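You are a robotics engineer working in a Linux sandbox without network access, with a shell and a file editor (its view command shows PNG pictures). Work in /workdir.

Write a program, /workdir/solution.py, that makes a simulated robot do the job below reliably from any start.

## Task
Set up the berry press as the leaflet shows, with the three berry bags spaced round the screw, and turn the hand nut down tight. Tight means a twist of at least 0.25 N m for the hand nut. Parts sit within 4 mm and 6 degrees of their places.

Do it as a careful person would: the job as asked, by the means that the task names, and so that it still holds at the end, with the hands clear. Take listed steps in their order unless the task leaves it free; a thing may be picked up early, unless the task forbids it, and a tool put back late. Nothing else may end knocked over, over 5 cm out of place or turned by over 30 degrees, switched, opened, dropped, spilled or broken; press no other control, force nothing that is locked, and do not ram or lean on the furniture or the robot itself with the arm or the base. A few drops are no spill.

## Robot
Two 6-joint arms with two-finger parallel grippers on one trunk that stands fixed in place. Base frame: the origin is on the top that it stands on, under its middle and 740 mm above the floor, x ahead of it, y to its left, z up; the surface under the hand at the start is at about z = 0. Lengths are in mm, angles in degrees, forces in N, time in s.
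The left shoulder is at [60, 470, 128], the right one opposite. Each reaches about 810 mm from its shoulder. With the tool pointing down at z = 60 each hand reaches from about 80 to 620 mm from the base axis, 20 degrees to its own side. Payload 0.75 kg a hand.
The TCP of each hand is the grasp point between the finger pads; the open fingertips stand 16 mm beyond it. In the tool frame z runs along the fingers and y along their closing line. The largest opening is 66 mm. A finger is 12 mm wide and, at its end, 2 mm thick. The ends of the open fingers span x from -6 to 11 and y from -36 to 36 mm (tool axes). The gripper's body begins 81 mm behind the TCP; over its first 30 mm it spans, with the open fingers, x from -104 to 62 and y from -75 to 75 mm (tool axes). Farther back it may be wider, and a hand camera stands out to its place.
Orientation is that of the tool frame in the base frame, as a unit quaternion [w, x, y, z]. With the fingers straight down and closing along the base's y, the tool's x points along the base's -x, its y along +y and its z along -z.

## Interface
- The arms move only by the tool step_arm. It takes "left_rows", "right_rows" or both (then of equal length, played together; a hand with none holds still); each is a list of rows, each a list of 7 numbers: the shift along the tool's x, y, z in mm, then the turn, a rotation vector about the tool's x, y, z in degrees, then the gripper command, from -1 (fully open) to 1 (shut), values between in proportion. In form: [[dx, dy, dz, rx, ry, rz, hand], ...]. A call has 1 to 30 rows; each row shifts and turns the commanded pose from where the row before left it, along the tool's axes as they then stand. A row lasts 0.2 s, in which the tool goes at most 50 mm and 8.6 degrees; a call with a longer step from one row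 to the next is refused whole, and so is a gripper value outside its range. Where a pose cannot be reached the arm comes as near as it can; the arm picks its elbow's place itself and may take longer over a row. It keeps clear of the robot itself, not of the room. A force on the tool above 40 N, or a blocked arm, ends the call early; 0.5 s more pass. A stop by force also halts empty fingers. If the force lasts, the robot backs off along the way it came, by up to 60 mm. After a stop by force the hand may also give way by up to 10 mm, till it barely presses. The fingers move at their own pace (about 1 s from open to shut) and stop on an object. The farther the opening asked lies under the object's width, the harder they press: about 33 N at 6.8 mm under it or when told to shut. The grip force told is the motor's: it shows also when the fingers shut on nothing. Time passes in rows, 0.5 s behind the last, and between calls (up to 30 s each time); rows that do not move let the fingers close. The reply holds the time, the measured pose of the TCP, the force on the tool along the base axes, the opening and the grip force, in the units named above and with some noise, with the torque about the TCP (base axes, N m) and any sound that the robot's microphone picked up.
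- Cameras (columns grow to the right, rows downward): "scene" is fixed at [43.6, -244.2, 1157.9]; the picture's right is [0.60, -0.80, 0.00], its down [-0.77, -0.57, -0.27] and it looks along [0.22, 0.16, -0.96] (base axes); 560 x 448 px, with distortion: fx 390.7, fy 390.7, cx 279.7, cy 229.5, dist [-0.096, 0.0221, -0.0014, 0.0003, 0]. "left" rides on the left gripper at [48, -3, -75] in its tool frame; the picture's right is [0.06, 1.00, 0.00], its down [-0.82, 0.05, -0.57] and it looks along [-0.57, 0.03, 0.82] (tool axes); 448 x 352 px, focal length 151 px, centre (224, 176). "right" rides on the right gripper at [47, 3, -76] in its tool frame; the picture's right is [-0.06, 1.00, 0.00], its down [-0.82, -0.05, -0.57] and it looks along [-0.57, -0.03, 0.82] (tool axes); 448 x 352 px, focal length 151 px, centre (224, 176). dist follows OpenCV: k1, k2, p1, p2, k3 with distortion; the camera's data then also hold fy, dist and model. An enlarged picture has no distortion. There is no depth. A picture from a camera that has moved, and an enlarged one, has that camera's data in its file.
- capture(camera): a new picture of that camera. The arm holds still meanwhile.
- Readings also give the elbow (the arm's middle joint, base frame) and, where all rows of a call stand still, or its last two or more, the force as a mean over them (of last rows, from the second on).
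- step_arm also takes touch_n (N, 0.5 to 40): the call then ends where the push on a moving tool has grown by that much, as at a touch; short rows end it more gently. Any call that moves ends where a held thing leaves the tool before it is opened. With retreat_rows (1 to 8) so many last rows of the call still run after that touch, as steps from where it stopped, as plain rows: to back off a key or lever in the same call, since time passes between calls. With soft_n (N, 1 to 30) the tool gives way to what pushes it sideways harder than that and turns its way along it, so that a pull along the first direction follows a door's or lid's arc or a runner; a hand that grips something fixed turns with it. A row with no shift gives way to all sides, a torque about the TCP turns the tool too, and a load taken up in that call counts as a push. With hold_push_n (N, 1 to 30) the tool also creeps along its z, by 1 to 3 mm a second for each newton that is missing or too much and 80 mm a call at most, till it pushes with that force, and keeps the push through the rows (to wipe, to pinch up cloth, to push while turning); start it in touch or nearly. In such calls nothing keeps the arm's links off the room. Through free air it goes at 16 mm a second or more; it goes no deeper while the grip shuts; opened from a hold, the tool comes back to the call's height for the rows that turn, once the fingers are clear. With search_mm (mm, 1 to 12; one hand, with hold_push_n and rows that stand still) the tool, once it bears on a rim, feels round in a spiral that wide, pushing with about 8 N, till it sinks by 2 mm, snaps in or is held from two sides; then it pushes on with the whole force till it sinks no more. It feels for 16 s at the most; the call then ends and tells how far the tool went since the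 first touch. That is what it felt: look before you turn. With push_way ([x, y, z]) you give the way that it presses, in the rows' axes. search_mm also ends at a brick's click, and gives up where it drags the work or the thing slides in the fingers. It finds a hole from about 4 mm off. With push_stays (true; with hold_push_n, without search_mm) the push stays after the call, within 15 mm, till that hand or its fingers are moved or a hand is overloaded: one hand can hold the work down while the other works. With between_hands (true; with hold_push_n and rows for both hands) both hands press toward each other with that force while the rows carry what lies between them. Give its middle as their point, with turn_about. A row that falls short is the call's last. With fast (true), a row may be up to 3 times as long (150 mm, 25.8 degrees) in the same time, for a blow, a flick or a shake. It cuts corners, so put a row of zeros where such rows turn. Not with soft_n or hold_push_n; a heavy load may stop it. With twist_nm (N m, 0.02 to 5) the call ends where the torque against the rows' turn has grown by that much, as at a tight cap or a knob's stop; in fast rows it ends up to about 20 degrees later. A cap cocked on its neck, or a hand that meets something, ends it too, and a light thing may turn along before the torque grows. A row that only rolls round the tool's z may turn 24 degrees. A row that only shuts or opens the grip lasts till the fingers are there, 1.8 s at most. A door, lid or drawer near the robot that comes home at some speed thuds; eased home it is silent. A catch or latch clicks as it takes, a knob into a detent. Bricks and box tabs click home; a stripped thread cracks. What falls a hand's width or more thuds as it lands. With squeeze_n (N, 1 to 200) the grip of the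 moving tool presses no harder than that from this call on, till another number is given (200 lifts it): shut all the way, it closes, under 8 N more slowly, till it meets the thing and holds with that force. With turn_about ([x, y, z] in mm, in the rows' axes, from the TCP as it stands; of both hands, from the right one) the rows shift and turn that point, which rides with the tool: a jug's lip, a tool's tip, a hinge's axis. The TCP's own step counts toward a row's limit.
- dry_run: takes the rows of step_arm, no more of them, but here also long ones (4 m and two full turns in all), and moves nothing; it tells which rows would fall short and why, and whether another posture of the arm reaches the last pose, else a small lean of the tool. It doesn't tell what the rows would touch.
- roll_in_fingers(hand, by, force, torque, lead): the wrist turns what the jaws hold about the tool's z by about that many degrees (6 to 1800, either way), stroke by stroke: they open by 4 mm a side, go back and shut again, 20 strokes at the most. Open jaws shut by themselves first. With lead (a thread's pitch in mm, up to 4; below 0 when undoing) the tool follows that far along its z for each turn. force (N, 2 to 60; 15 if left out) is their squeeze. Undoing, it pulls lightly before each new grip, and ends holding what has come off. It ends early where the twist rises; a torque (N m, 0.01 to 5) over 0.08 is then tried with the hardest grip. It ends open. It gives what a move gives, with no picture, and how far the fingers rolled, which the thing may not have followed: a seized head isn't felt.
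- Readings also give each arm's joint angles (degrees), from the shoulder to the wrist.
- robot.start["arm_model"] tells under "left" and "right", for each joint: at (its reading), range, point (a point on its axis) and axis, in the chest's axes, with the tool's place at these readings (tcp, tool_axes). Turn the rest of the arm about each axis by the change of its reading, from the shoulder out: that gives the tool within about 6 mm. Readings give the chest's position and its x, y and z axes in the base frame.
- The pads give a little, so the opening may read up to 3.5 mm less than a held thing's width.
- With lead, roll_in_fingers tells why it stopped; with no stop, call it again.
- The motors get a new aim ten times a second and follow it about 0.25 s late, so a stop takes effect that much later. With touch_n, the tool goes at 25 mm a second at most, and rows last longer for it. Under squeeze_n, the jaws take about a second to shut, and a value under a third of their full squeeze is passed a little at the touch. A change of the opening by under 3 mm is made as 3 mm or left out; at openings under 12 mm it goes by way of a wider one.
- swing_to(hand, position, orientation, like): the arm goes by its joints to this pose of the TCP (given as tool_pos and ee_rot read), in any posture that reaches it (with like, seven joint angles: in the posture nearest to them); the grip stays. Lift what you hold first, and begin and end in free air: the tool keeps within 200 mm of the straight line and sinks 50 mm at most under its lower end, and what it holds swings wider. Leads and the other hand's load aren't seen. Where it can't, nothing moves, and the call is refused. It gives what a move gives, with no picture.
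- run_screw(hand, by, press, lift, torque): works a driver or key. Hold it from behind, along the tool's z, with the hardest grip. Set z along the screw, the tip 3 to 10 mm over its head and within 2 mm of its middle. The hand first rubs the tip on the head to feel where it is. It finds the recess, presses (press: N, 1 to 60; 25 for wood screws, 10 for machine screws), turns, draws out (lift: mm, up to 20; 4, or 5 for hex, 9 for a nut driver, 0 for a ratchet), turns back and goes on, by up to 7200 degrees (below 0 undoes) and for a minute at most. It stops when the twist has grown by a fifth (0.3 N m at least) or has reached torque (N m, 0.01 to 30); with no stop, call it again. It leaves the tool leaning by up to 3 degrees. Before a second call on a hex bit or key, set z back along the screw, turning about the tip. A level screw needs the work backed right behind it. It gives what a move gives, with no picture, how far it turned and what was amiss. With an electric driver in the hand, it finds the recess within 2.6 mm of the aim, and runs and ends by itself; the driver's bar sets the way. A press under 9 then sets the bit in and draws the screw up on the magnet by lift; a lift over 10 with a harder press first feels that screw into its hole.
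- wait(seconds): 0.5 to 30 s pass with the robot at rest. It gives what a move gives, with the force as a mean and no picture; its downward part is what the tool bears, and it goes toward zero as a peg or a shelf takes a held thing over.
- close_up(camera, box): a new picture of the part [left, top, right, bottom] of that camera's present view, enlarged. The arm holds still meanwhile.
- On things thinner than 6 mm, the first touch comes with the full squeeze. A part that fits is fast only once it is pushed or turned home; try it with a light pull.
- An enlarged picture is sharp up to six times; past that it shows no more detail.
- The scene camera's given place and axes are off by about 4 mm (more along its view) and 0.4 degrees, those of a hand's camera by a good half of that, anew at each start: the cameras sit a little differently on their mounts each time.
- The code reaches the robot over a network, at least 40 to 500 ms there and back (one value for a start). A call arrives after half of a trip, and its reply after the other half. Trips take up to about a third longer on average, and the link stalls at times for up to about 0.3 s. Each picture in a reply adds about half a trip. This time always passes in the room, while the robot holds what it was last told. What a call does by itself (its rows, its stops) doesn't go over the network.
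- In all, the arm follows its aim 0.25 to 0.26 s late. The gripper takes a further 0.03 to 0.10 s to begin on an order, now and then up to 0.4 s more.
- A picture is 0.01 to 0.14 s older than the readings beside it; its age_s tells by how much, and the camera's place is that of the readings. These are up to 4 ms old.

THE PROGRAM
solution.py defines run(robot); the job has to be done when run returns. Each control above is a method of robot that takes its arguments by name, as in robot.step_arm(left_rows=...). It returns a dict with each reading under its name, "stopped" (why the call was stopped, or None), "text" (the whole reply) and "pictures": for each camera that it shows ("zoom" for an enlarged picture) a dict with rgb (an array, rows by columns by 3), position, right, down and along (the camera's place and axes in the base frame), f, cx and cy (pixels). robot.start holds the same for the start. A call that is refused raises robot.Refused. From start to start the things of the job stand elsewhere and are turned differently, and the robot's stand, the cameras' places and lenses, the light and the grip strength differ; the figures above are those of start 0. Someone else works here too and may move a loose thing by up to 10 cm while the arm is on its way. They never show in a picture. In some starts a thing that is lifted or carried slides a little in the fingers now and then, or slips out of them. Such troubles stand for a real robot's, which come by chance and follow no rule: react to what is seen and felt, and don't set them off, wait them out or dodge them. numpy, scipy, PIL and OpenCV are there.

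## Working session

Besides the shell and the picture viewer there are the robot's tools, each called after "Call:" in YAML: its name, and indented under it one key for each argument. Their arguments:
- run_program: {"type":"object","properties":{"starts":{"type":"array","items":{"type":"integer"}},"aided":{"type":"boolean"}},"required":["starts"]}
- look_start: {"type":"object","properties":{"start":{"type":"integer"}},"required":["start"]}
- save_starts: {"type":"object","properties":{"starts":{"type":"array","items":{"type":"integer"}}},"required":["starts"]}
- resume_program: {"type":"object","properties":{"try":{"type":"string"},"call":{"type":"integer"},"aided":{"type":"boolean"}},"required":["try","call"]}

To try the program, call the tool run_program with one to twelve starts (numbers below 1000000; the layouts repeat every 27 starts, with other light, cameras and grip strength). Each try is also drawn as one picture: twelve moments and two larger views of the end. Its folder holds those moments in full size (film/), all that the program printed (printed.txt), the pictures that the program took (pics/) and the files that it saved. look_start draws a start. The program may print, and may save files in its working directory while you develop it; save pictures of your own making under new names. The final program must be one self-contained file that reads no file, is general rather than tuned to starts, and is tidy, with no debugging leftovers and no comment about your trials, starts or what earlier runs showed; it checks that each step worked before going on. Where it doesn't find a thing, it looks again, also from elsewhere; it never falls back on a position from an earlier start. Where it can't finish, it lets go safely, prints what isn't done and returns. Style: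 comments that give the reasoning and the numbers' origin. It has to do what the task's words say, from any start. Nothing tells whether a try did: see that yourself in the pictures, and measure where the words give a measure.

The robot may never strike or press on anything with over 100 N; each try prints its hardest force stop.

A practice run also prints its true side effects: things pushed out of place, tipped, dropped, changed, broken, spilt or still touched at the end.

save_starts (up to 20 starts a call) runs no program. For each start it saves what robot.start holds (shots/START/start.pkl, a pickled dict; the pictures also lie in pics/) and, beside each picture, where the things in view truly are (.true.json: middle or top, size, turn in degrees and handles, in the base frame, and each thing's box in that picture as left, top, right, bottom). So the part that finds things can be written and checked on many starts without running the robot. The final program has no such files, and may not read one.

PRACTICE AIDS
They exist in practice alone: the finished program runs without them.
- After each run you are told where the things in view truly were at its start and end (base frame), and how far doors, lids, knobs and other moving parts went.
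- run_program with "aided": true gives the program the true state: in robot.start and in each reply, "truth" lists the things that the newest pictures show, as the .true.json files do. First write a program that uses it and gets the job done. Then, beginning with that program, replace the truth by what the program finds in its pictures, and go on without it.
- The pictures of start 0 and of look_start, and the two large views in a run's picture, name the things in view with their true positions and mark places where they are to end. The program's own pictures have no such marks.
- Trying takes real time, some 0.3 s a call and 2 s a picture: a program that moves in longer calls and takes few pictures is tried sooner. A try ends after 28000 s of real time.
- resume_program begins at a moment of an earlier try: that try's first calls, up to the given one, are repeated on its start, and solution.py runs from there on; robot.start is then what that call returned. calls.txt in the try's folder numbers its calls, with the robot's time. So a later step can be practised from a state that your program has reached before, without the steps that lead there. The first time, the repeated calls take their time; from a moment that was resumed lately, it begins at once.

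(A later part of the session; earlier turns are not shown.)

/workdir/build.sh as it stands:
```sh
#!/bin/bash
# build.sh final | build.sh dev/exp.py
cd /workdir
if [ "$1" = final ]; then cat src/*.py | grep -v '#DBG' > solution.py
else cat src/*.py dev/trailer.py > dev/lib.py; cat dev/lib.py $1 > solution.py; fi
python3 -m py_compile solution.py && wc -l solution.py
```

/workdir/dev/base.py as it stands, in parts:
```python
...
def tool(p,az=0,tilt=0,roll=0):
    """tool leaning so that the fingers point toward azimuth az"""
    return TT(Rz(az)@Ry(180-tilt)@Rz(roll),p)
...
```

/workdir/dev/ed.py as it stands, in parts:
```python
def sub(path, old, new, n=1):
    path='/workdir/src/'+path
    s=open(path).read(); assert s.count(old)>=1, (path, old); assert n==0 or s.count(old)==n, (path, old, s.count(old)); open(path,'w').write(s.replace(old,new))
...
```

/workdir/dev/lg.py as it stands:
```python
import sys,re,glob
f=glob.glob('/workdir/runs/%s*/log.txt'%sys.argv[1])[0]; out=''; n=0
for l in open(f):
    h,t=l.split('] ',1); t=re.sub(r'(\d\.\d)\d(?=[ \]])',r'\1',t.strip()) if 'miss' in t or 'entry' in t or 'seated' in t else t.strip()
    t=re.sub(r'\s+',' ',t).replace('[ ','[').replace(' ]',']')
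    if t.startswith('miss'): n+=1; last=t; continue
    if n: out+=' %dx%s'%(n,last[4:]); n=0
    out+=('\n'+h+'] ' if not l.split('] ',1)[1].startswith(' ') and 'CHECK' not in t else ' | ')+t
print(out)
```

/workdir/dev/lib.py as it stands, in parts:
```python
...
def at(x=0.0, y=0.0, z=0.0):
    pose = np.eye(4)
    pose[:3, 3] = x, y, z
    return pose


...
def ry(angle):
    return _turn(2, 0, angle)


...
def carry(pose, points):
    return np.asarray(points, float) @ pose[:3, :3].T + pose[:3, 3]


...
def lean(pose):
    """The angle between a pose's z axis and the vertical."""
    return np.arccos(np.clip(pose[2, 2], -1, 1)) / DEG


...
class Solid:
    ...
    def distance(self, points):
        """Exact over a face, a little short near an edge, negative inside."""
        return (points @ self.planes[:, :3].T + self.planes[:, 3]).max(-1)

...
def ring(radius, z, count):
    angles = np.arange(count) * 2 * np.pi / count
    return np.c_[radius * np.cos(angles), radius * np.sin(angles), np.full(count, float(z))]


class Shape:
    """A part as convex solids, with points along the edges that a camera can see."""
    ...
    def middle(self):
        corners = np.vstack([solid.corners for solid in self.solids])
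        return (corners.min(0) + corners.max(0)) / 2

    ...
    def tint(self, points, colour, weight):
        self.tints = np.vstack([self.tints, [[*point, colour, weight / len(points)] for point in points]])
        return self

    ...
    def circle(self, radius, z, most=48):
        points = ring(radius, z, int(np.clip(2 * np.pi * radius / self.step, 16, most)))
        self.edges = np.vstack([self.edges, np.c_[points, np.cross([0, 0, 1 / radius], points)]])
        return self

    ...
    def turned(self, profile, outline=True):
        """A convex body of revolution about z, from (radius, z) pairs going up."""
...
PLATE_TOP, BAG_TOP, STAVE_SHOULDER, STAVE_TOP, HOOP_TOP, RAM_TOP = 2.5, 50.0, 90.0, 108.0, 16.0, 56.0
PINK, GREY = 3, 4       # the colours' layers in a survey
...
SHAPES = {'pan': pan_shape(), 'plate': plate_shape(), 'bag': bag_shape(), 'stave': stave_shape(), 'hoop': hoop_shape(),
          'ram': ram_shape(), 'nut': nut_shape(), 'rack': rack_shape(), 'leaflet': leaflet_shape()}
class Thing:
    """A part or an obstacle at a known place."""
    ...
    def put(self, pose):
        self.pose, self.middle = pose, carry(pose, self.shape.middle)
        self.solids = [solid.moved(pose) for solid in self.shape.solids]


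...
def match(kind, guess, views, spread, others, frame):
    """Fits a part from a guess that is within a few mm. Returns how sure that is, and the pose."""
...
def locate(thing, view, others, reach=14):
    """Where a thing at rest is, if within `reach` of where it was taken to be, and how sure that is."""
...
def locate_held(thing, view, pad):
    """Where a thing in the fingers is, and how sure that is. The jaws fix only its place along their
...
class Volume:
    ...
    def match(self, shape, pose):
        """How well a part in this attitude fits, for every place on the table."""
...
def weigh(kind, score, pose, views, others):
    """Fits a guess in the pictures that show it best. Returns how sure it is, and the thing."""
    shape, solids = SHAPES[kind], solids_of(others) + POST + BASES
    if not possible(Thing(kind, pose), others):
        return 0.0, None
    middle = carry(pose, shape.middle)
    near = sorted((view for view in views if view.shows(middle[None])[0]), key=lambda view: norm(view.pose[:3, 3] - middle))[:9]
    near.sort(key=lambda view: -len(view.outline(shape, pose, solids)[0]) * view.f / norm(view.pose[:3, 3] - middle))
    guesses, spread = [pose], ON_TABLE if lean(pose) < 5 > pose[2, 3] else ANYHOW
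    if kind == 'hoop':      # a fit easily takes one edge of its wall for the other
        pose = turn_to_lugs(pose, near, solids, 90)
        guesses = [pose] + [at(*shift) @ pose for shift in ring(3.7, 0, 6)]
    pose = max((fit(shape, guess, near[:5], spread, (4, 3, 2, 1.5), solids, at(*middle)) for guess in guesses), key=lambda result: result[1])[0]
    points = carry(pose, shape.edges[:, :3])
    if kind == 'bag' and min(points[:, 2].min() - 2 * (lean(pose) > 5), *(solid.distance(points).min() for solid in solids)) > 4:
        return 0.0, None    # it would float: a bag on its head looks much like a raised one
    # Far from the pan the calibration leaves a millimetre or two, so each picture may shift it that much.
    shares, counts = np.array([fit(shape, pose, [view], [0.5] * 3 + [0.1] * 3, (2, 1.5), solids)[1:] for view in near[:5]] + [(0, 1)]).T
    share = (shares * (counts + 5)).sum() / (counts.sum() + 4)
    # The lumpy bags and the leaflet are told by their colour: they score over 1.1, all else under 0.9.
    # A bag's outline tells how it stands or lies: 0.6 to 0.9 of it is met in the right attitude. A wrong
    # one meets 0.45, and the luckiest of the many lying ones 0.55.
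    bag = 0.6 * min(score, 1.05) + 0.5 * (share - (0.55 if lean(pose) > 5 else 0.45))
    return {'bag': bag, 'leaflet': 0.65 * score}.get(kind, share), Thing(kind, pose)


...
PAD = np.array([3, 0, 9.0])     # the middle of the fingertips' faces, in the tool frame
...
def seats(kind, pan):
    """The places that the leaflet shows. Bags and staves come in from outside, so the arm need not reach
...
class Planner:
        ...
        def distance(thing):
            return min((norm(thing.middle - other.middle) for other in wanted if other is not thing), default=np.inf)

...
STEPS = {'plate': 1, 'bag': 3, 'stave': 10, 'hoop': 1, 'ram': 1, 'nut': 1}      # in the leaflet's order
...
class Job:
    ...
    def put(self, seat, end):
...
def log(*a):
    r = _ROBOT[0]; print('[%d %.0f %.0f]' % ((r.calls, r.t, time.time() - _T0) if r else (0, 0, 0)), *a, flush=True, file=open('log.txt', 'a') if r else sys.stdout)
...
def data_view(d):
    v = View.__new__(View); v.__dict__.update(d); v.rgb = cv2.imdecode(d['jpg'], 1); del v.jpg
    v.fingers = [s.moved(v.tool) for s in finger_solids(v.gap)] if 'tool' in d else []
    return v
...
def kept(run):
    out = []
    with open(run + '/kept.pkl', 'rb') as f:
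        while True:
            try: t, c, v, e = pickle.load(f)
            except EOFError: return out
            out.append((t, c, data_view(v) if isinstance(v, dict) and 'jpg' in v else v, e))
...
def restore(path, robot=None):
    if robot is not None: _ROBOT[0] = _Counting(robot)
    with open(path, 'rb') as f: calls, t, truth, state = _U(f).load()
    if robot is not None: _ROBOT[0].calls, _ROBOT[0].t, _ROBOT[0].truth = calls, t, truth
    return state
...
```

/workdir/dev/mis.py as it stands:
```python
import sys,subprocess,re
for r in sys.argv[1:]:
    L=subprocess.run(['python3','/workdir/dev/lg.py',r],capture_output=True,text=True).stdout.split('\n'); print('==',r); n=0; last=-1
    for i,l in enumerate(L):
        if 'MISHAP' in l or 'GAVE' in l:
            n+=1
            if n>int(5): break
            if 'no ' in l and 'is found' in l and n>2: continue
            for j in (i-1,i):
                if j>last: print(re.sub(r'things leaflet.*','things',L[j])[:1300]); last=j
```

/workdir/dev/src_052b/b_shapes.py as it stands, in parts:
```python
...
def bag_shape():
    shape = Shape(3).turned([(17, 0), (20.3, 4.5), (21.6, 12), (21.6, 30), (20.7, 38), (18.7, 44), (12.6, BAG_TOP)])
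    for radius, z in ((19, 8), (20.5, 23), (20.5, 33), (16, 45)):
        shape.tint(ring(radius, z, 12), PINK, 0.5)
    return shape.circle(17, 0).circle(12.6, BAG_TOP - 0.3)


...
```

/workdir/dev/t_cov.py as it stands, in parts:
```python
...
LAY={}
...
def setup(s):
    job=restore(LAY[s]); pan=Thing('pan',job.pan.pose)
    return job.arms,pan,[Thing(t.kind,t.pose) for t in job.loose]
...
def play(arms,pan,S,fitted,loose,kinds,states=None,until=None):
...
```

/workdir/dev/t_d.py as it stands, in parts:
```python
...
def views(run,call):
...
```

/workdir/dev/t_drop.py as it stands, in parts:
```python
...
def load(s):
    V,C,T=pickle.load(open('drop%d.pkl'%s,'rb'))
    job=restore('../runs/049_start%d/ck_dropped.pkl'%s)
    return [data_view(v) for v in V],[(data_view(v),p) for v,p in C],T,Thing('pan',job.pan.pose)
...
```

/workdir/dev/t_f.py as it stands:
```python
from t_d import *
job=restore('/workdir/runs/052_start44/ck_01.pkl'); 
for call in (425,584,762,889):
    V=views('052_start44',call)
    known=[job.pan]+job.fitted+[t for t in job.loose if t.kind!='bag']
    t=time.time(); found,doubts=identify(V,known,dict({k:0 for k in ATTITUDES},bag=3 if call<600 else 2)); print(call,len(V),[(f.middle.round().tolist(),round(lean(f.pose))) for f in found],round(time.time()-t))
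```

View /workdir/m1.png

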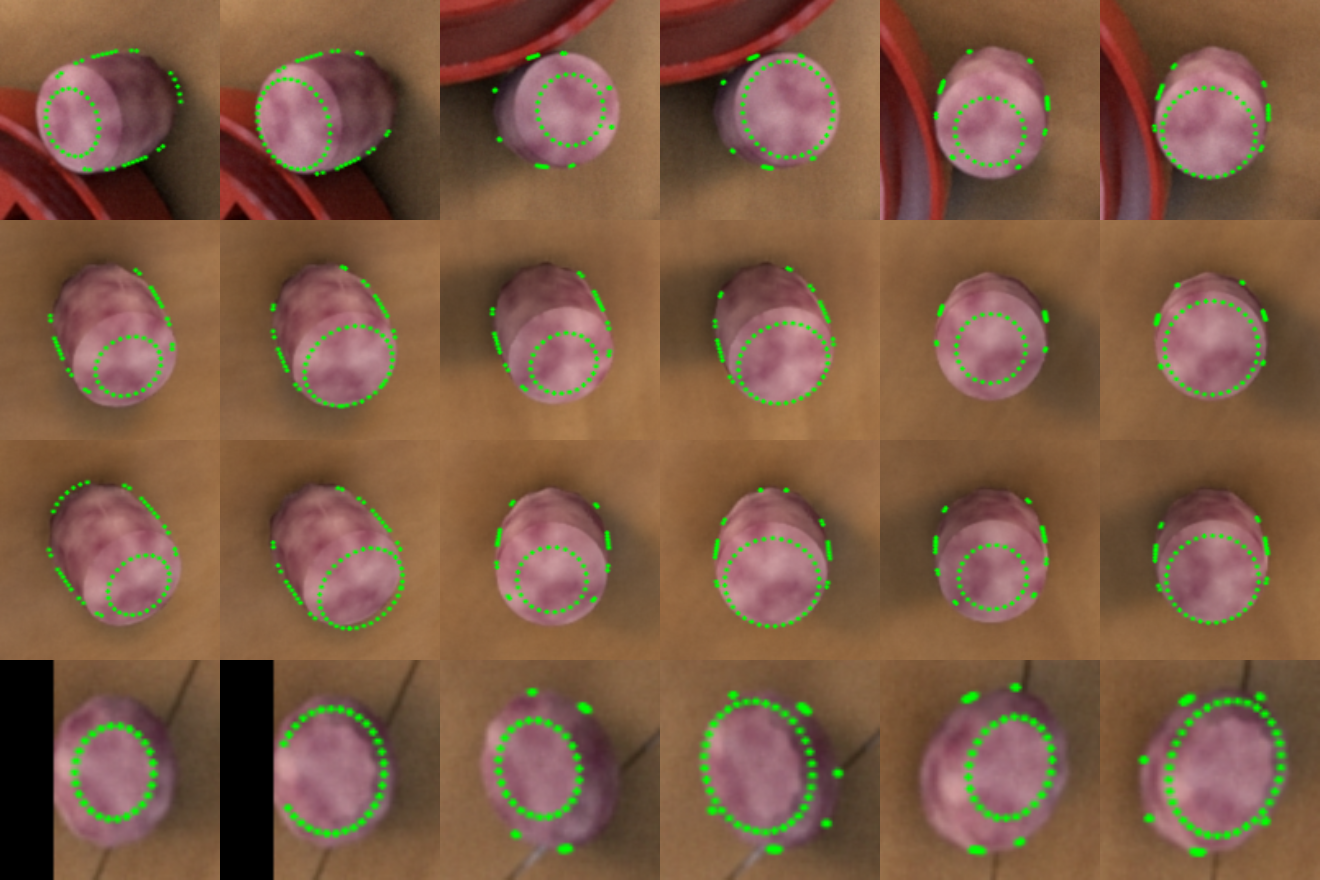

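```bash
cd /workdir/dev && cat > t_g2.py <<'EOF'
from t_d import *
job=restore('/workdir/runs/052_start44/ck_01.pkl'); ims=[]
VV={c:views('052_start44',c) for c in (425,584,762,889)}
known=[job.pan]+job.fitted+[t for t in job.loose if t.kind!='bag']
for R in (17,18,18.7,19.3,20):
    shape = Shape(3).turned([(R, 0), (max(20.3,R+1), 4.5), (21.6, 12), (21.6, 30), (20.7, 38), (18.7, 44), (12.6, BAG_TOP)])
    for radius, z in ((19, 8), (20.5, 23), (20.5, 33), (16, 45)):
        shape.tint(ring(radius, z, 12), PINK, 0.5)
    SHAPES['bag']=shape.circle(R, 0).circle(12.6, BAG_TOP - 0.3)
    out=[]
    for call,xy in ((425,(279,5)),(584,(429,-359)),(762,(459,-361)),(762,(138,316)),(425,(217,74)),(425,(138,316))):
        s=''
        for name,pose in (('up',at(*xy)),('down',at(*xy,BAG_TOP)@ry(180))):
            w,th=weigh('bag',1.6,pose,VV[call],known); s+=' %.2f(%.0f)'%(w,th.middle[2] if th else 0)
        out.append(s)
    print(R,' |'.join(out))
EOF
time python3 t_g2.py
```

```text
17  0.63(26) 0.67(25) | 0.62(26) 0.63(25) | 0.61(25) 0.61(28) | 0.81(26) 0.65(22) | 0.78(25) 0.62(23) | 0.81(25) 0.67(21)
18  0.62(25) 0.63(24) | 0.63(26) 0.65(26) | 0.61(26) 0.63(26) | 0.80(26) 0.66(21) | 0.76(25) 0.65(20) | 0.81(25) 0.68(21)
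18.7  0.65(25) 0.66(23) | 0.62(26) 0.65(24) | 0.61(25) 0.64(25) | 0.82(25) 0.67(20) | 0.77(25) 0.69(19) | 0.81(25) 0.68(20)
19.3  0.62(26) 0.69(23) | 0.62(25) 0.68(22) | 0.62(25) 0.69(23) | 0.80(26) 0.69(19) | 0.79(25) 0.69(18) | 0.81(25) 0.68(19)
20  0.62(26) 0.81(21) | 0.64(25) 0.77(21) | 0.62(25) 0.77(21) | 0.77(26) 0.59(22) | 0.75(25) 0.67(17) | 0.76(25) 0.68(18)
real	0m8.925s
user	0m8.580s
sys	0m0.503s
```

```bash
cd /workdir/dev && cat t_reg.py && cat > t_g2.py <<'EOF'
from t_d import *
job=restore('/workdir/runs/052_start44/ck_01.pkl'); ims=[]
VV={c:views('052_start44',c) for c in (425,584,762,889)}
known=[job.pan]+job.fitted+[t for t in job.loose if t.kind!='bag']
for circ in ([(20.3,4.5)],[(20,4)],[(20.3,4.5),(17,0)]):
    shape = Shape(3).turned([(17, 0), (20.3, 4.5), (21.6, 12), (21.6, 30), (20.7, 38), (18.7, 44), (12.6, BAG_TOP)])
    for radius, z in ((19, 8), (20.5, 23), (20.5, 33), (16, 45)):
        shape.tint(ring(radius, z, 12), PINK, 0.5)
    for c in circ: shape.circle(*c)
    SHAPES['bag']=shape.circle(12.6, BAG_TOP - 0.3)
    out=[]
    for call,xy in ((425,(279,5)),(584,(429,-359)),(762,(459,-361)),(762,(138,316)),(425,(217,74)),(425,(138,316))):
        s=''
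        for name,pose in (('up',at(*xy)),('down',at(*xy,BAG_TOP)@ry(180))):
            w,th=weigh('bag',1.6,pose,VV[call],known); s+=' %.2f(%.0f)'%(w,th.middle[2] if th else 0)
        out.append(s)
    print(circ,' |'.join(out))
EOF
time python3 t_g2.py
```

```text
import glob,re,sys,numpy as np
np.set_printoptions(precision=2,suppress=True)
def vec(s): return np.array(s.split(),float)
rows=[]
for r in sorted(glob.glob('/workdir/runs/0[3-9][0-9]_*/log.txt')):
    if int(r.split('/')[3][:3])<int(sys.argv[2]): continue
    cur=None
    for l in open(r):
        m=re.search(r'MOVE (\w+) \[.*?\] \w+ \(\[.*?\], (-?\d+), (-?\d+)[^)]*\) (\S+)',l)
        if m: cur=dict(kind=m.group(1),t=int(m.group(3)),h=np.zeros(3),seated=None,press=not m.group(4).startswith('['),n=0); continue
        if not cur: continue
        m=re.search(r'in hand \S+ \[(.*?)\]',l)
        if m: cur['h']+=vec(m.group(1))[:3]
        m=re.search(r'seated \[(.*?)\]',l)
        if m: cur['seated']=vec(m.group(1))
        if 'MISHAP' in l: cur=None; continue
        m=re.search(r'  found ([01]\.\d+) \[(.*?)\]',l)
        if m and cur['seated'] is not None:
            if cur['kind']==sys.argv[1] and 'tilt' not in l:
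                t=np.radians(cur['t']); h=cur['h']; rows.append([-h[0]*np.cos(t)+h[2]*np.sin(t),h[1],-h[0]*np.sin(t)-h[2]*np.cos(t),*vec(m.group(2))[:3],cur['t'],cur['press'],np.hypot(*cur['seated'][:2])])
            cur=None
R=np.array(rows); print(len(R)); small=np.linalg.norm(R[:,:3],axis=1)<4.5
print('large',R[~small][:,:7])
R=R[small]
for k in (0,1):
    A=np.c_[R[:,k],np.ones(len(R))]; c=np.linalg.lstsq(A,R[:,3+k],rcond=None)[0]
    print('axis',k,'corr mean/sd',R[:,k].mean().round(2),R[:,k].std().round(2),'fit',c,'rms now',np.sqrt((R[:,3+k]**2).mean()).round(2),'without',np.sqrt(((R[:,3+k]+R[:,k])**2).mean()).round(2))
print('now',np.percentile(np.hypot(R[:,3],R[:,4]),[50,90,97,100]),'without',np.percentile(np.hypot(R[:,3]+R[:,0],R[:,4]+R[:,1]),[50,90,97,100]))
[(20.3, 4.5)]  0.65(27) 0.81(26) | 0.00(0) 0.79(26) | 0.00(0) 0.80(26) | 0.00(0) 0.69(20) | 0.00(0) 0.70(19) | 0.00(0) 0.67(20)
[(20, 4)]  0.67(27) 0.82(25) | 0.00(0) 0.80(25) | 0.00(0) 0.79(25) | 0.00(0) 0.70(19) | 0.80(25) 0.68(20) | 0.00(0) 0.68(19)
[(20.3, 4.5), (17, 0)]  0.62(27) 0.71(26) | 0.62(27) 0.69(26) | 0.61(26) 0.70(26) | 0.80(25) 0.64(21) | 0.80(25) 0.61(21) | 0.82(25) 0.63(21)
real	0m5.514s
user	0m5.379s
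sys	0m0.296s
```

```bash
cd /workdir && python3 - <<'EOF'
import sys; sys.path.insert(0,'/workdir/dev')
from ed import *
sub('g_survey.py', """    points = carry(pose, shape.edges[:, :3])
    if kind == 'bag' and min(points[:, 2].min() - 2 * (lean(pose) > 5), *(solid.distance(points).min() for solid in solids)) > 4:
        return 0.0, None    # it would float: a bag on its head looks much like a raised one
""", """    corners = carry(pose, shape.solids[0].corners)
    if kind == 'bag' and min(corners[:, 2].min(), *(solid.distance(corners).min() for solid in solids)) > 4:
        return 0.0, None    # it would float: a bag on its head looks much like a raised one
""")
EOF
./build.sh dev/x_none.py; cd dev && cat > t_g3.py <<'EOF'
from lib import *
import glob,re
def mk(circ):
    shape = Shape(3).turned([(17, 0), (20.3, 4.5), (21.6, 12), (21.6, 30), (20.7, 38), (18.7, 44), (12.6, BAG_TOP)])
    for radius, z in ((19, 8), (20.5, 23), (20.5, 33), (16, 45)):
        shape.tint(ring(radius, z, 12), PINK, 0.5)
    for c in circ: shape.circle(*c)
    return shape.circle(12.6, BAG_TOP - 0.3)
A,B=mk([(17,0)]),mk([(20,4)])
rows={'find':[],'hand':[]}
for run in sorted(glob.glob('/workdir/runs/05[12]_*')):
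    with open(run+'/kept.pkl','rb') as f:
        while True:
            try: t,c,v,e=pickle.load(f)
            except EOFError: break
            if t in rows and e[0]=='bag' and lean(e[1])<5:
                v=data_view(v); r=[]
                for S in (A,B):
                    SHAPES['bag']=S
                    s,p=locate(Thing('bag',e[1]),v,(),10) if t=='find' else locate_held(Thing('bag',v.tool@e[2]),v,v.tool@at(*PAD))
                    r+=[s,*(carry(p,[0,0,25])-carry(e[1] if t=='find' else v.tool@e[2],[0,0,25]))]
                rows[t].append(r)
for t,R in rows.items():
    R=np.array(R); print(t,len(R),'sure A',np.percentile(R[:,0],[0,10,50]),'B',np.percentile(R[:,4],[0,10,50]),'diff',np.percentile(norm(R[:,1:4]-R[:,5:8],axis=1),[50,90,100]),'shift A',np.percentile(norm(R[:,1:4],axis=1),[50,90,100]),'B',np.percentile(norm(R[:,5:8],axis=1),[50,90,100]))
EOF
time python3 t_g3.py
```

```text
2083 solution.py
find 111 sure A [0.07 0.76 0.85] B [0.09 0.78 0.86] diff [ 0.57  1.89 11.57] shift A [0.1  0.72 6.38] B [0.69 1.9  5.19]
hand 104 sure A [0.55 0.71 0.81] B [0.61 0.75 0.84] diff [0.5  1.25 9.  ] shift A [ 0.85  2.69 10.61] B [ 0.95  2.85 10.61]
real	0m26.972s
user	0m24.447s
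sys	0m2.478s
```

```bash
cd /workdir/dev && cat > t_g4.py <<'EOF'
from lib import *
import glob,re
exec(open('t_g3.py').read().split("rows=")[0])
rows=[]
for run in sorted(glob.glob('/workdir/runs/05[012]_*')):
    T={}
    for l in open(run+'/log.txt'):
        m=re.match(r'\[(\d+) .*?\]   found \S+ \[.*?\] T\[(.*?)\]\s*$',l)
        if m: T[int(m.group(1))]=np.array(m.group(2).split(),float)
    with open(run+'/kept.pkl','rb') as f:
        while True:
            try: t,c,v,e=pickle.load(f)
            except EOFError: break
            if t=='find' and e[0]=='bag' and lean(e[1])<5 and c in T and norm(T[c])<6:
                v=data_view(v); r=[e[1][2,3]>20]; truth=carry(e[1],[0,0,25])+T[c]
                for S in (A,B):
                    SHAPES['bag']=S
                    s,p=locate(Thing('bag',at(1,-1,0)@e[1]),v,(),10)
                    r+=[s,*(carry(p,[0,0,25])-truth)]
                rows.append(r)
R=np.array(rows)
for k in (0,1):
    r=R[R[:,0]==k]; print(k,len(r),'A',np.percentile(norm(r[:,2:4],axis=1),[50,90,100]),r[:,4].mean(),r[:,4].std(),'B',np.percentile(norm(r[:,6:8],axis=1),[50,90,100]),r[:,8].mean(),r[:,8].std())
EOF
time python3 t_g4.py
```

```text
0 44 A [3.17 5.08 5.83] -0.09145973506453804 0.9765310455663421 B [3.27 5.06 6.12] 0.06163664755899627 0.9826759812428313
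1 44 A [3.41 5.07 5.16] 0.5162509612735161 1.282513971389269 B [3.76 5.11 5.58] 0.7521582311512577 1.0091315995915229
real	0m11.086s
user	0m10.401s
sys	0m0.634s
```

```bash
cd /workdir/dev && cat >> t_g4.py <<'EOF'
EOF
python3 - <<'EOF'
s=open('/workdir/dev/t_g4.py').read()
s=s.replace("    with open(run+'/kept.pkl','rb') as f:\n","    off=[]; n0=len(rows)\n    with open(run+'/kept.pkl','rb') as f:\n")
s=s.replace("            if t=='find' and e[0]=='bag'","            if t=='find' and e[0]=='stave' and e[1][2,3]>25 and c in T and norm(T[c])<7: off.append(T[c])\n            if t=='find' and e[0]=='bag'")
s=s.replace("R=np.array(rows)","    o=np.mean(off,0) if off else np.full(3,np.nan)\n    for r in rows[n0:]: r[2:5]=r[2:5]+o; r[6:9]=r[6:9]+o\nR=np.array(rows); R=R[~np.isnan(R[:,2])]")
open('/workdir/dev/t_g4.py','w').write(s)
EOF
python3 t_g4.py; python3 mis.py 052_start44 052_start28 052_start30 052_start31 052_start32 052_start36 2>&1 | tail -40
```

```text
0 44 A [1.44 2.49 5.92] -2.0661645756784703 0.9392221329381533 B [1.37 2.41 5.81] -1.9130681930549351 0.9967954462568858
1 44 A [0.81 1.64 5.49] -1.4730642689508051 1.379384035171994 B [0.87 1.91 3.13] -1.2371569990730635 1.0916925442269176
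[459 615 780] MISHAP the bag stays 5 mm above its place | pan again 0.83 [-0.02 -0.08 -0.45 -0.06 0.06 -0.03] | in press 0.28 [10.62 -9.36 10.32 6.17 4.65 0.12] T[-147 145 -59] tilt 0/8 | found bag 1.61 0.64 [428.03 -360.62 37.09] lean 2
[606 839 1056] MOVE bag [429. -360. 32.] right ([0, 0, 31], 0, 20, 17) 1 2.3 False | found 0.75 [1.11 -0.12 -1.2 0.1 -0.12 0.09] T[3 2 -6] tilt 180/0 1x [0.0 -1. 1.2] | gap 41.0 3.7 [-0.08 -1.63 -1.16] | in hand 0.75 [2.46 -0.1 -4.15 -0.19 -0.04 0.07] T[5 5 -9] tilt 179/1 | in hand 0.79 [-3.27 -1.74 5.55 0.47 -0.42 -0.39] T[4 1 -5] tilt 180/1 | pan 0.84 123 [-0.2 -0.49 0.06] 1x [-0.3 0.2 9.6] | seated [0.9 0.3 3.0] | found 0.76 [-1.61 0.82 5.72 -0.09 -0.1 1.78] T[4 0 -5] tilt 180/0
[624 869 1092] MISHAP the bag is off its place and will be set anew | CHECKPOINT 02 624
== 052_start28
[211 349 338] MOVE bag [161. -0. 24.] right ([0, 0, 31], 0, 20, 17) 1 2.2 False | found 0.09 [5.49 -13.04 0.29 -0.01 -0. 0.01] T[-98 32 1]
[214 360 346] MISHAP the bag is not seen where it should be | pan again 0.88 [-0.08 0.14 -0.21 0.01 0.06 0.] | in press 0.23 [18.05 -9.91 -0.44 0.08 -0.2 0.] T[-293 80 -48]
[335 530 520] DROP bag [84.62 33.92 44.3]
[336 531 521] MISHAP dropped on purpose | pan again 0.87 [-0.08 -0.04 0.1 -0.01 -0.01 -0.01] | in press 0.20 [8.74 -9.55 7.3 -1.57 8.16 0.37] T[-285 74 -56] tilt 0/8
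[449 664 690] MOVE bag [84. 34. 25.] right ([0, 0, 31], 0, 45, 17) 1 10.4 False | found 0.85 [0.08 -0.92 0.56 -0.12 0.01 -0.01] T[-1 -2 -1] 1x [0.6 0.7 -0.2] | gap 41.8 2.8 [1.17 0.43 -2.11] | in hand 0.77 [0.81 0.75 -0.66 -0.23 1.36 0.21] T[-3 -4 -1] | in hand 0.79 [0.29 0.01 0.09 0.11 -1.1 -0.1] T[-3 -4 -1] | pan 0.83 173 [0.54 -0.31 0.21] 2x [0.3 0.4 9.1] | seated [0.2 1.4 0.5] | found 0.86 [2.92 -1.34 0.79 -0.05 -0.07 -0.01] T[-2 -4 -1]
[467 718 735] MISHAP the bag is off its place and will be set anew | CHECKPOINT 01 467
[508 804 818] MOVE bag [160. 0. 25.] right ([0, 0, 31], 0, 20, 17) 1 2.3 False | found 0.84 [0.53 -0.66 0.61 0.11 -0.08 -0.03] T[-2 -2 -1] 1x [0.4 -0.2 -0.0] | gap 41.8 4.1 [0.14 -0.49 -1.34] | in hand 0.80 [1.91 0.9 -0.49 0.28 -0.29 -0.14] T[-3 -4 -1] | in hand 0.80 [0. 0.16 0.06 0.09 -0.07 -0.03] T[-2 -3 -1] | pan 0.87 123 [0.39 -0.38 0.37] 4x [-0. 0.6 11.7] | seated [0.6 0.8 0.4] | found 0.76 [3.29 -1.97 1.24 -0.12 0.04 0.] T[-3 -4 -1]
[529 847 857] MISHAP the bag is off its place and will be set anew | CHECKPOINT 02 529
[529 847 858] MOVE bag [372. -23. 75.] right ([0, 0, 31], 0, 20, 17) 1 6.7 False | found 0.84 [-0.13 0.38 -0.79 -0.02 -0.01 0.] T[-2 -4 0] 1x [-0.7 -0.0 -1.7] | gap 41.8 3.5 [-0.71 -0.41 -3.75] | in hand 0.84 [2.05 0.9 -1.04 0.48 -0.15 -0.19] T[-3 -3 -1] | in hand 0.79 [-0.05 0.06 -0.03 0.21 -0.09 -0.07] T[-3 -4 -1] | pan 0.86 106 [0.65 -0.33 0.42] 3x [0.1 -0.1 10.2] | seated [0.6 1.4 0.7] | found 0.78 [3.68 -0.83 1.01 -0.15 -0. 0.04] T[-3 -3 -1]
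[548 879 894] MISHAP the bag is off its place and will be set anew | CHECKPOINT 02 548
== 052_start30
[228 337 348] DROP bag [374.13 202.8 117.86]
[229 338 349] MISHAP dropped on purpose | pan again 0.83 [-0.2 -0.01 0.28 0.09 0.01 0.02] | still 0.88 [1.57 -1.64 0.77 0.03 0.01 0.06] | in press 0.33 [-20.13 -7.74 9.03 5.93 -4.19 -0.13] T[2 -38 -8] tilt 0/7 | found bag 1.70 0.71 [385.12 205.89 19.06] lean 92 | found stave 0.13 0.90 [378.56 295.3 32.09] lean 90
[526 828 1014] SOUND heard thud
[526 828 1014] MISHAP dropped on purpose | pan again 0.78 [-0.15 -0.14 0.7 0.1 0.11 -0.01] | still 0.86 [0.57 -1.22 1.72 -0.01 -0.26 -0.08] | still 0.80 [-1.38 -0.97 1.12 -0.05 0.16 -1.63] | still 0.71 [0.11 -0.02 0.24 -0.1 -0.07 -0.26] | still 0.78 [0.43 -0.19 0.99 -0.02 -0.38 -0.12] | still 0.77 [0.41 0.08 1.44 0.04 -0.05 -0.14] | in press 0.46 [-12.35 5.01 8.73 0.23 -7.63 1.53] T[8 33 -9] tilt 0/8 | found stave 0.16 0.87 [182.79 124.13 15.93] lean 90
== 052_start31
[151 178 201] MOVE plate [454. -372. 10.] right ([0.0, 0.0, 14.0], 0, 35, 17) 0 12.7 False | found 0.94 [-0.27 -0.04 -0.3 0.07 -0.03 0.02] T[1 -1 0] 1x [-0.3 -0.8 0.8] | gap 0.0 25.9 [-1.34 0.12 -0.91]
[157 205 218] MISHAP the fingers shut to 0 mm on the plate | pan again 0.88 [-0.06 0.13 0.02 -0.01 -0.01 -0.03] | in press 0.31 [-1.34 0.13 6.06 4.71 -2.03 -0.07] T[80 -435 -52] tilt 0/5
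[320 417 432] DROP bag [338.74 -60. 115.46]
[321 418 434] MISHAP dropped on purpose | pan again 0.87 [0. -0.07 0.06 -0.06 0. -0.01] | still 0.91 [1.16 0.52 0.8 0.08 0.06 -0.3] | in press 0.32 [-17.33 -8.13 10.62 -0.38 6.38 0.11] T[40 22 -10] tilt 0/6 | in press 0.32 [-11. 16.29 16.32 0.35 -0.04 0.] T[-7 42 -16] | found bag 1.62 0.77 [340.16 -191.56 19.72] lean 91
[460 636 773] MOVE bag [197. 250. 26.] right ([0, 0, 26], 0, 60, 17) 1 8.6 False | found 0.84 [-0.64 0.03 -0.24 -0.02 0.1 0.49] T[3 0 0] 2x [-0.1 0.2 -0.0] | gap 42.0 4.5 [-1.24 -0.16 -2.84] | in hand 0.63 [-1.43 0.13 -0.11 0.04 -0.67 -0.08] T[2 -1 -1] | in hand 0.62 [-0.05 0.03 -0. 0.07 -0.59 -0.12] T[3 -2 -1] | pan 0.76 171 [-0.01 -0.31 -0.35] 4x [0.0 -0.6 8.5] | seated [1.0 0.6 2.3] | found 0.87 [-1.98 -2.55 1.34 -0.06 0.07 -3.06] T[2 0 -1]
[482 679 814] MISHAP the bag is off its place and will be set anew | CHECKPOINT 03 482
[684 1008 1223] DROP stave [366.13 236.99 103.34]
[685 1009 1225] MISHAP dropped on purpose | pan again 0.77 [0.02 -0.09 -0.02 -0.05 -0.02 -0.08] | still 0.90 [-0.57 0.4 0.89 -0.1 0.2 -0.6] | still 0.91 [0.03 -0.02 -0.14 -0.12 -0.19 0.01] | still 0.88 [0.48 0.55 0.54 -0.03 -0.16 -0.7] | still 0.91 [-0.04 0.26 0.76 -0.05 0.15 0.16] | still 0.89 [0.28 0.45 -0.4 -0.08 -0.12 0.02] | still 0.89 [-0.28 0.28 0.2 -0.05 -0.05 -0.1] | still 0.93 [0.42 0.05 0.38 -0.01 -0.06 -0.23] | still 0.86 [-0.17 0.32 0.91 0.09 0.03 0.09] | in press 0.40 [-10.68 -1.28 9.13 -5.59 -3.17 6.39] T[-19 -30 -10] tilt 0/6 | found stave 0.12 0.74 [513.26 218.65 7.08] lean 90
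== 052_start32
[220 304 316] DROP bag [200.64 178.5 93.04]
[221 305 317] MISHAP dropped on purpose | pan again 0.79 [-0.07 -0.37 0.31 0.1 0.07 -0.1] | still 0.86 [-0.36 1.02 0.81 0.06 -0.01 -1.28] | still 0.85 [1.09 -0.81 0.91 -0.04 -0.02 1.83] | found bag 1.62 0.72 [179.77 178.64 20.66] lean 95
[353 494 642] MOVE bag [131. 2. 21.] right ([0, 0, 31], 0, 45, 17) 1 6.4 False | found 0.92 [-0.45 -0.64 0.14 -0.61 3.3 -0.03] T[4 0 1] tilt 95/94 1x [0.5 0.2 -0.3] | gap 41.7 3.8 [1.05 -0.04 -2.1] | in hand 0.80 [-0.29 1.42 -0.8 -0.06 0.89 0.21] T[5 0 0] | in hand 0.80 [-0.2 0.05 0.14 0.02 -0.1 -0.01] T[5 0 -1] | pan 0.77 163 [-0.45 0.03 -0.22] 2x [-0.3 -0.2 6.8] | seated [0.5 0.5 1.3] | found 0.89 [1.02 -2.85 1.2 -0.05 -0.02 -0.02] T[5 0 -1]
[373 532 682] MISHAP the bag is off its place and will be set anew | CHECKPOINT 03 373
[517 764 929] DROP stave [487.5 352.66 45.62]
[518 765 930] MISHAP dropped on purpose | pan again 0.78 [0.03 -0.1 0.15 0.06 0.01 0.1] | still 0.89 [0.08 0.12 0.34 0.21 -0.07 0.03] | still 0.91 [-0.61 0.26 1.15 -0.01 0.03 0.] | still 0.94 [-0.42 0.34 -0.09 0.02 0.05 0.14] | still 0.91 [-0.39 0.23 0.5 0.06 -0.05 0.09] | still 0.83 [-0.71 0.12 1.06 -0.11 -0.01 0.32] | in press 0.45 [-12.39 3.12 8.92 0.47 -6.67 0.37] T[58 -48 -10] tilt 0/7 | found stave 0.10 0.85 [564.98 384.19 16.86] lean 89
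== 052_start36
[199 309 310] DROP bag [302.86 436.09 61.45]
[200 310 311] MISHAP dropped on purpose | pan again 0.87 [0.05 -0.15 -0.26 0.01 0. 0.01] | still 0.87 [-2.7 -0.59 0.69 0.09 0.01 0.76] | in press 0.23 [-5.9 -17.03 7.99 -6.24 -3.41 -0.1] T[-10 -50 -7] tilt 0/7 | found bag 1.66 0.74 [343.04 441.92 22.04] lean 85
[491 831 961] SOUND heard thud
[491 831 961] MISHAP dropped on purpose | pan again 0.81 [0.15 0.05 0.02 0.12 -0.06 0.02] | still 0.87 [0.27 0.43 0.36 -0.09 -0.31 0.1] | still 0.90 [-0.28 0.23 0.06 0.09 0.28 0.55] | still 0.92 [-0.56 0.08 0.5 -0.07 -0.04 -0.17] | still 0.84 [-0.16 -0.3 0.87 0.09 0.06 -0.06] | in press 0.40 [-13.11 0.81 8.26 5.45 -2.07 2.69] T[-21 -29 -9] tilt 0/6 | found stave 0.13 0.81 [193.82 -49.51 6.99] lean 90
```

```bash
cd /workdir && python3 - <<'EOF'
import sys; sys.path.insert(0,'/workdir/dev')
from ed import *
sub('b_shapes.py', "return shape.circle(17, 0).circle(12.6, BAG_TOP - 0.3)", "return shape.circle(20, 4).circle(12.6, BAG_TOP - 0.3)")
EOF
./build.sh dev/x_none.py; cd dev; cat t_cov.py; (time python3 t_f.py) 2>&1 | grep -v '^$'
```

```text
2083 solution.py
from lib import *
import glob
LAY={}
for f in sorted(glob.glob('../runs/04[0789]*/ck_00.pkl')+glob.glob('../runs/039*/ck_00.pkl')): LAY[int(f.split('start')[1].split('/')[0])]=f
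def setup(s):
    job=restore(LAY[s]); pan=Thing('pan',job.pan.pose)
    return job.arms,pan,[Thing(t.kind,t.pose) for t in job.loose]
def tag(m,S): return '%s%s%s%s%d:%.0f%s'%(m.thing.kind[0].upper() if m.thing.kind!=S[0].kind else '',m.arm.side[0],S.index(m.seat) if m.seat.in_press else 'T' if lean(m.end)<5 else 'L','n' if m.grip.width==33 else 't',m.grip.name[2],m.cost,'>'*m.passing)
def play(arms,pan,S,fitted,loose,kinds,states=None,until=None):
    out=[]; worst=0
    for kind in kinds:
        while True:
            free=[x for x in S[kind] if x not in [t.seat for t in fitted]]
            if not free: break
            if until and until(): return True,out,worst
            t1=time.time(); m=Planner(arms,[pan]+fitted+loose).choose(loose,free); worst=max(worst,time.time()-t1)
            if not m or len(out)>35: out.append('FAIL%s'%[S[kind].index(x) for x in free]); return False,out,worst
            if states is not None: states.append((kind,[copy.copy(t) for t in fitted],[copy.copy(t) for t in loose],loose.index(m.thing)))
            out.append(tag(m,S[kind])); m.thing.put(m.end); m.thing.seat=m.seat; m.thing.passing=m.passing
            if m.seat.in_press: loose.remove(m.thing); fitted.append(m.thing)
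    return True,out,worst
if __name__=='__main__':
  for s in [int(a) for a in sys.argv[1:]] or sorted(LAY):
    arms,pan,loose=setup(s); S={k:seats(k,pan.pose) for k in STEPS}; t0=time.time(); states=[]
    ok,out,worst=play(arms,pan,S,[],loose,STEPS,states)
    print(s,len(out),*out,'%.0f/%.0fs'%(time.time()-t0,worst),flush=True)
    pickle.dump([(k,[(t.kind,t.pose,S[t.kind].index(t.seat)) for t in F],[(t.kind,t.pose) for t in L],i) for k,F,L,i in states],open('states%d.pkl'%s,'wb'))
[0 0 0]   found bag 1.83 0.82 [278.53   5.08  25.05] lean 180
425 81 [([138.0, 316.0, 25.0], 0), ([217.0, 74.0, 25.0], 0), ([279.0, 5.0, 25.0], 180)] 38
[0 0 0]   found bag 1.70 0.80 [ 429.22 -359.43   25.29] lean 179
584 81 [([217.0, 74.0, 26.0], 0), ([138.0, 316.0, 25.0], 0), ([429.0, -359.0, 25.0], 179)] 40
[0 0 0]   found bag 1.65 0.80 [ 459.31 -360.93   25.49] lean 179
762 81 [([138.0, 316.0, 25.0], 0), ([459.0, -361.0, 25.0], 179)] 37
889 81 [([138.0, 316.0, 26.0], 0), ([350.0, -76.0, 74.0], 0)] 37
real	2m33.800s
user	3m8.104s
sys	0m5.928s
```

```bash
cd /workdir/dev; cat t_cov2.py
```

```text
from t_cov import *
def fall(rng,t,others,far):
    for _ in range(200):
        rest=RESTS[t.kind][rng.choice([0,-1])]; yaw=rng.uniform(0,360)
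        d=rng.uniform(10,far)*np.array([np.cos(yaw*DEG),np.sin(yaw*DEG)])+rng.normal(0,25,2)
        n=Thing(t.kind,at(*t.middle[:2]+d)@rz(yaw+rng.normal(0,30))@(rest if t.kind=='bag' or rest[2,0]<-.5 else rz(90)@rest))
        pts=carry(n.pose,n.shape.edges[:,:3]) if t.kind=='stave' else n.solids[0].corners
        if all((s.distance(pts)>0).all() for s in solids_of(others)+POST+BASES) and possible(n,others): return n
def case(s,seed):
    rng=np.random.default_rng(seed*100+s); arms,pan,_=setup(s); S={k:seats(k,pan.pose) for k in STEPS}
    ST=[x for x in pickle.load(open('states%d.pkl'%s,'rb')) if x[0] in('bag','stave')]
    kind,F,L,i=ST[rng.integers(len(ST))] if seed%2 else ST[rng.integers(3)]
    fitted=[Thing(k,p) for k,p,j in F]
    for t,(k,p,j) in zip(fitted,F): t.seat=S[k][j]
    loose=[Thing(k,p) for k,p in L]; t=loose.pop(i); new=[fall(rng,t,loose+[pan],100 if kind=='stave' else 50)]
    near=[o for o in loose if o.kind=='stave' and lean(o.pose)<5 and norm(o.middle-t.middle)<130]
    if near and rng.random()<.4:
        o=near[rng.integers(len(near))]; loose.remove(o); new.append(fall(rng,o,loose+[pan]+new,60))
    return arms,pan,S,fitted,loose+new,new,kind
if __name__=='__main__':
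  n=bad=0
  for seed in range(int(sys.argv[1]),int(sys.argv[2])):
    for s in sorted(LAY):
        arms,pan,S,fitted,loose,new,kind=case(s,seed); where=[(t.kind[0],t.middle.round().astype(int).tolist()) for t in new]; t0=time.time()
        ok,out,worst=play(arms,pan,S,fitted,loose,['bag','stave'],until=lambda:all(lean(t.pose)<5 for t in new))
        n+=1; bad+=not ok
        if not ok or any('L' in o or o[0] in 'SBNRH' for o in out): print(seed,s,where,*out,'%.0f/%.0fs'%(time.time()-t0,worst),flush=True)
  print(bad,'of',n)
```

```bash
cd /workdir/dev; cat > t_flip.py <<'EOF'
from t_cov import *
for s in sorted(LAY)[:10]:
    arms,pan,_=setup(s); S={k:seats(k,pan.pose) for k in STEPS}
    ST=[x for x in pickle.load(open('states%d.pkl'%s,'rb')) if x[0] in('bag',)]
    kind,F,L,i=ST[s%3]
    fitted=[Thing(k,p) for k,p,j in F]
    for t,(k,p,j) in zip(fitted,F): t.seat=S[k][j]
    loose=[Thing(k,p) for k,p in L]; t=loose[i]; t.put(t.pose@at(z=50)@ry(180)); t0=time.time()
    ok,out,worst=play(arms,pan,S,fitted,loose,['bag'])
    print(s,t.middle.round(),*out,'%.0f/%.0fs'%(time.time()-t0,worst),flush=True)
EOF
(timeout 550 python3 t_flip.py > flip.out 2>&1 &) ; timeout 560 python3 t_cov.py > cov.out 2>&1; cat flip.out cov.out
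```

```text
0 [254. -85.  74.] r1t-45:15 l2t20:2 rLt135:58> l0t60:7 8/7s
1 [316.   3.  74.] lTt0:3> r1t20:2 l2t20:2 NrTt21:4 SlTt0:0 SlTt0:0 rLt-113:63> l0t60:7 15/7s
2 [365.  46.  74.] SlTt0:0 SlTn45:9 SlTn45:6 SlTt75:17 lLt135:60> l2t60:7 7/5s
3 [299.  85.  74.] l1t10:8 l2t20:3 SlTt0:0 SlTt0:0 SlTt10:1 lLt135:56> l0t-45:6 10/7s
4 [288.  -5.  74.] r1t60:9 rLt135:56> l0t-45:6 9/9s
5 [358. -15.  74.] SlTt0:0 SlTt0:0 SlTt0:0 lLt135:59> r1t-45:8 7/6s
6 [351.  29.  74.] lTt0:2> r1t20:2 l0t20:3 NlTt0:3 rLt-135:64> l2t60:11 14/8s
7 [306. -15.  74.] l0t20:2 SlTt0:0 lLt135:61> l2t60:11 6/5s
8 [308.  78.  74.] SlTt0:0 SlTn75:13 SlTt0:0 lLt135:56> l2t-45:6 6/5s
9 [327.  -6.  74.] lTt0:2> r1t20:2 l2t20:2 rLt-135:60> l0t-45:6 11/6s
0 17 r0t35:12 r1t30:3 l2t20:2 l0t20:2 l0t10:5 r3t20:4 r4t20:6 l5t45:5 r2t30:4 l1t20:6 l7t10:3 l6t20:4 l9t10:2 l8t0:2 r0t0:12 r0t0:0 r0t0:0 4/1s
1 18 r0t35:13 lTt0:2> r1t20:2 l2t20:2 l0t20:4 l5t30:3 r3t10:3 r4t20:4 l2t30:4 l0t0:3 l7t0:2 l6t10:2 l1t10:2 l9t0:1 l8t0:1 r0t0:11 r0t20:2 l0t28:4 7/3s
2 20 r0t35:12 l1t20:3 r0t20:4 l2t20:2 l7n45:10 l5n45:6 l3t20:5 lTt0:2> r1t20:2 lTt0:8> r2t30:8 l0t45:10 l9t20:3 l4t10:2 l6t0:1 lTt75:18> l8t0:1 r0t0:15 r0t30:3 l0t28:4 8/1s
3 15 r0t35:12 r1t45:5 l2t20:2 l0t20:3 l3t20:5 l4t30:4 l0t0:3 l7t0:2 l5t0:1 l6t0:1 l2t0:1 l1t0:1 l8t0:1 l9t0:1 FAIL[0] 3/1s
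4 17 r0t35:13 l2t20:2 r1t20:2 l0t20:3 r3t10:3 l4t75:12 l2t30:4 l0t0:3 l5t20:3 l7t0:2 l1t10:2 l6t0:2 l9t0:1 l8t20:6 r0t0:11 r0t10:2 r0t21:4 4/1s
5 19 r0t35:12 l2t20:2 r0t20:2 lTt0:2> r1t20:2 l4t75:14 lTt0:2> r3t0:2 l2t30:4 l5t20:3 l0t0:3 l7t0:2 l6t0:2 l1t10:2 l9t0:1 l8t0:1 r0t0:12 r0t20:2 l0t21:4 8/2s
6 18 r0t35:12 r1t-30:5 l0t20:2 l2t20:3 r4t45:15 lTt0:3> r3t0:3 l2t30:4 l5t20:3 l0t0:3 l7t0:2 l6t10:2 l1t10:3 l9t0:1 l8t0:1 r0t0:12 r0t20:2 l0t28:5 6/1s
7 17 r0t35:12 r1t20:2 l0t20:2 l2t20:2 r3t30:5 l4t75:11 r2t45:5 l0t0:4 l5t30:4 l7n90:18 l1t20:4 l6t10:2 l9t0:1 l8t0:1 r0t0:11 r0t0:0 r0t0:1 4/1s
8 18 r0t35:13 r1t20:2 l0t20:2 l2t20:3 l7n60:12 l3t60:11 l4t30:4 l0t0:3 l2t10:1 l5t0:1 l6t0:1 l1t0:1 l9t0:1 lTn-45:8> l8t0:1 r0t0:11 r0t20:2 l0t0:3 7/3s
9 20 r0t35:12 l2t20:2 lTt0:2> r1t20:2 l0t20:3 l5t30:3 r0t0:3 r3t30:5 lTt0:1> r2t0:0 lTt0:2> r4t10:2 l1t20:3 l7t0:2 l6t10:2 l9t0:1 l8t10:5 r0t0:12 r0t20:3 r0t28:5 10/3s
10 21 r0t35:13 l2t20:3 r1t20:2 r0t20:2 l7t20:4 r0t10:5 lTt0:1> r8t0:1 r4t45:8 lTt0:0> r5t0:0 r3t45:10 lTt0:1> r1t0:0 lTt0:1> r2t0:1 l6t30:8 l9t20:4 r0t0:12 r0t0:0 r0t0:1 10/1s
11 18 r0t35:13 r1t20:2 l2t20:2 l0t20:3 r3t30:5 lTt0:2> r4t10:2 l2t30:4 l5t30:4 l7n75:15 l0t0:3 l6t10:2 l1t10:4 l9t0:0 l8t20:6 r0t0:12 r0t20:2 r0t28:4 5/1s
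12 18 r0t35:11 l1t10:6 l2t20:3 l0t20:3 l2t75:9 l3t20:4 l4t20:3 l0t0:3 l7t0:2 l6t0:1 l5t0:1 l1t0:1 l8t0:1 l9t0:1 rTt0:25> l0t-10:18 l0t20:4 l0t0:0 8/4s
13 17 r0t35:12 r1t20:3 l2t20:2 l0t20:3 l0n75:14 l3t20:4 l4t20:3 l7t0:2 l6t0:1 l5t0:1 l2t0:1 l1t0:1 l8t0:1 l9t0:1 r0t20:19 r0t40:4 l0t0:2 3/1s
14 21 r0t35:12 l2t30:3 r1t20:3 r0t20:4 r7t0:3 r0t0:3 r3t30:5 r4t30:8 lTt0:0> r5t0:0 lTt0:1> r2t0:0 lTt0:1> r8t0:1 lTt0:1> r1t0:1 l9t30:10 l6t30:9 r0t0:11 r0t0:1 r0t0:0 9/1s
15 17 r0t35:13 l1t10:8 l0t30:4 l2t-30:5 r3t20:4 l0t0:3 l4t20:3 l7t0:2 l2t0:1 l6t0:1 l5t0:1 l1t0:1 l8t30:4 r9t30:14 r0t0:11 r0t30:3 r0t28:5 4/1s
16 18 r0t35:13 r1t20:2 l2t20:3 l0t20:3 r4t45:9 lTt0:2> r3t0:2 l2t30:4 l5t30:4 l0t0:3 l7t0:2 l6t10:2 l1t10:2 l9t0:1 l8t0:1 r0t0:14 r0t20:2 r0t28:5 5/1s
17 21 r0t35:12 l2t20:3 r1t20:2 l0t30:4 r7t10:4 r0t20:6 r4t-30:7 lTt0:0> r5t0:0 l6t30:8 r3t45:8 lTt0:1> r1t0:0 lTt0:1> r8t0:1 lTt0:1> r2t0:1 l9t20:4 r0t0:12 r0t0:1 r0t0:1 9/1s
18 19 r0t35:11 l2t20:2 r1t20:2 l0t20:3 lTt0:3> r4t20:3 lTt0:3> r3t10:3 l2t30:5 l5t30:4 l0t0:3 l7t0:2 l1t10:2 l6t10:2 l9t0:1 l8t0:1 r0t0:11 r0t30:3 l0t28:5 7/1s
```

```bash
cd /workdir/dev; cat > t_h.py <<'EOF'
from t_cov import *
arms,pan,loose=setup(3); print(LAY[3]); print([(t.kind,t.middle.round().tolist()) for t in loose if t.kind not in ('stave','bag')])
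EOF
python3 t_h.py; grep -h "MOVE hoop\|END" ../runs/0[345]*_start3/log.txt ../runs/0[345]*_start30/log.txt
```

```text
../runs/039_start3/ck_00.pkl
[('leaflet', [651.0, 272.0, 128.0]), ('rack', [370.0, 370.0, 11.0]), ('plate', [437.0, -203.0, 11.0]), ('ram', [538.0, -44.0, 29.0]), ('nut', [137.0, -31.0, 12.0])]
[989 1277 1412] MOVE hoop [ 224. -290.    9.] right ([60.0, 44.0, 12.0], 126, 20) 0 15.7 False
[1291 1764 2125] END True 3
[1610 2228 3091] MOVE hoop [ 223. -289.    8.] right ([23.0, -70.0, 12.0], -162, 20, 17) 0 16.8 False
[1811 2636 3803] END True
```

```bash
cd /workdir && ./build.sh dev/x_slip.py && cp -r src dev/src_053
```

```text
2121 solution.py
```

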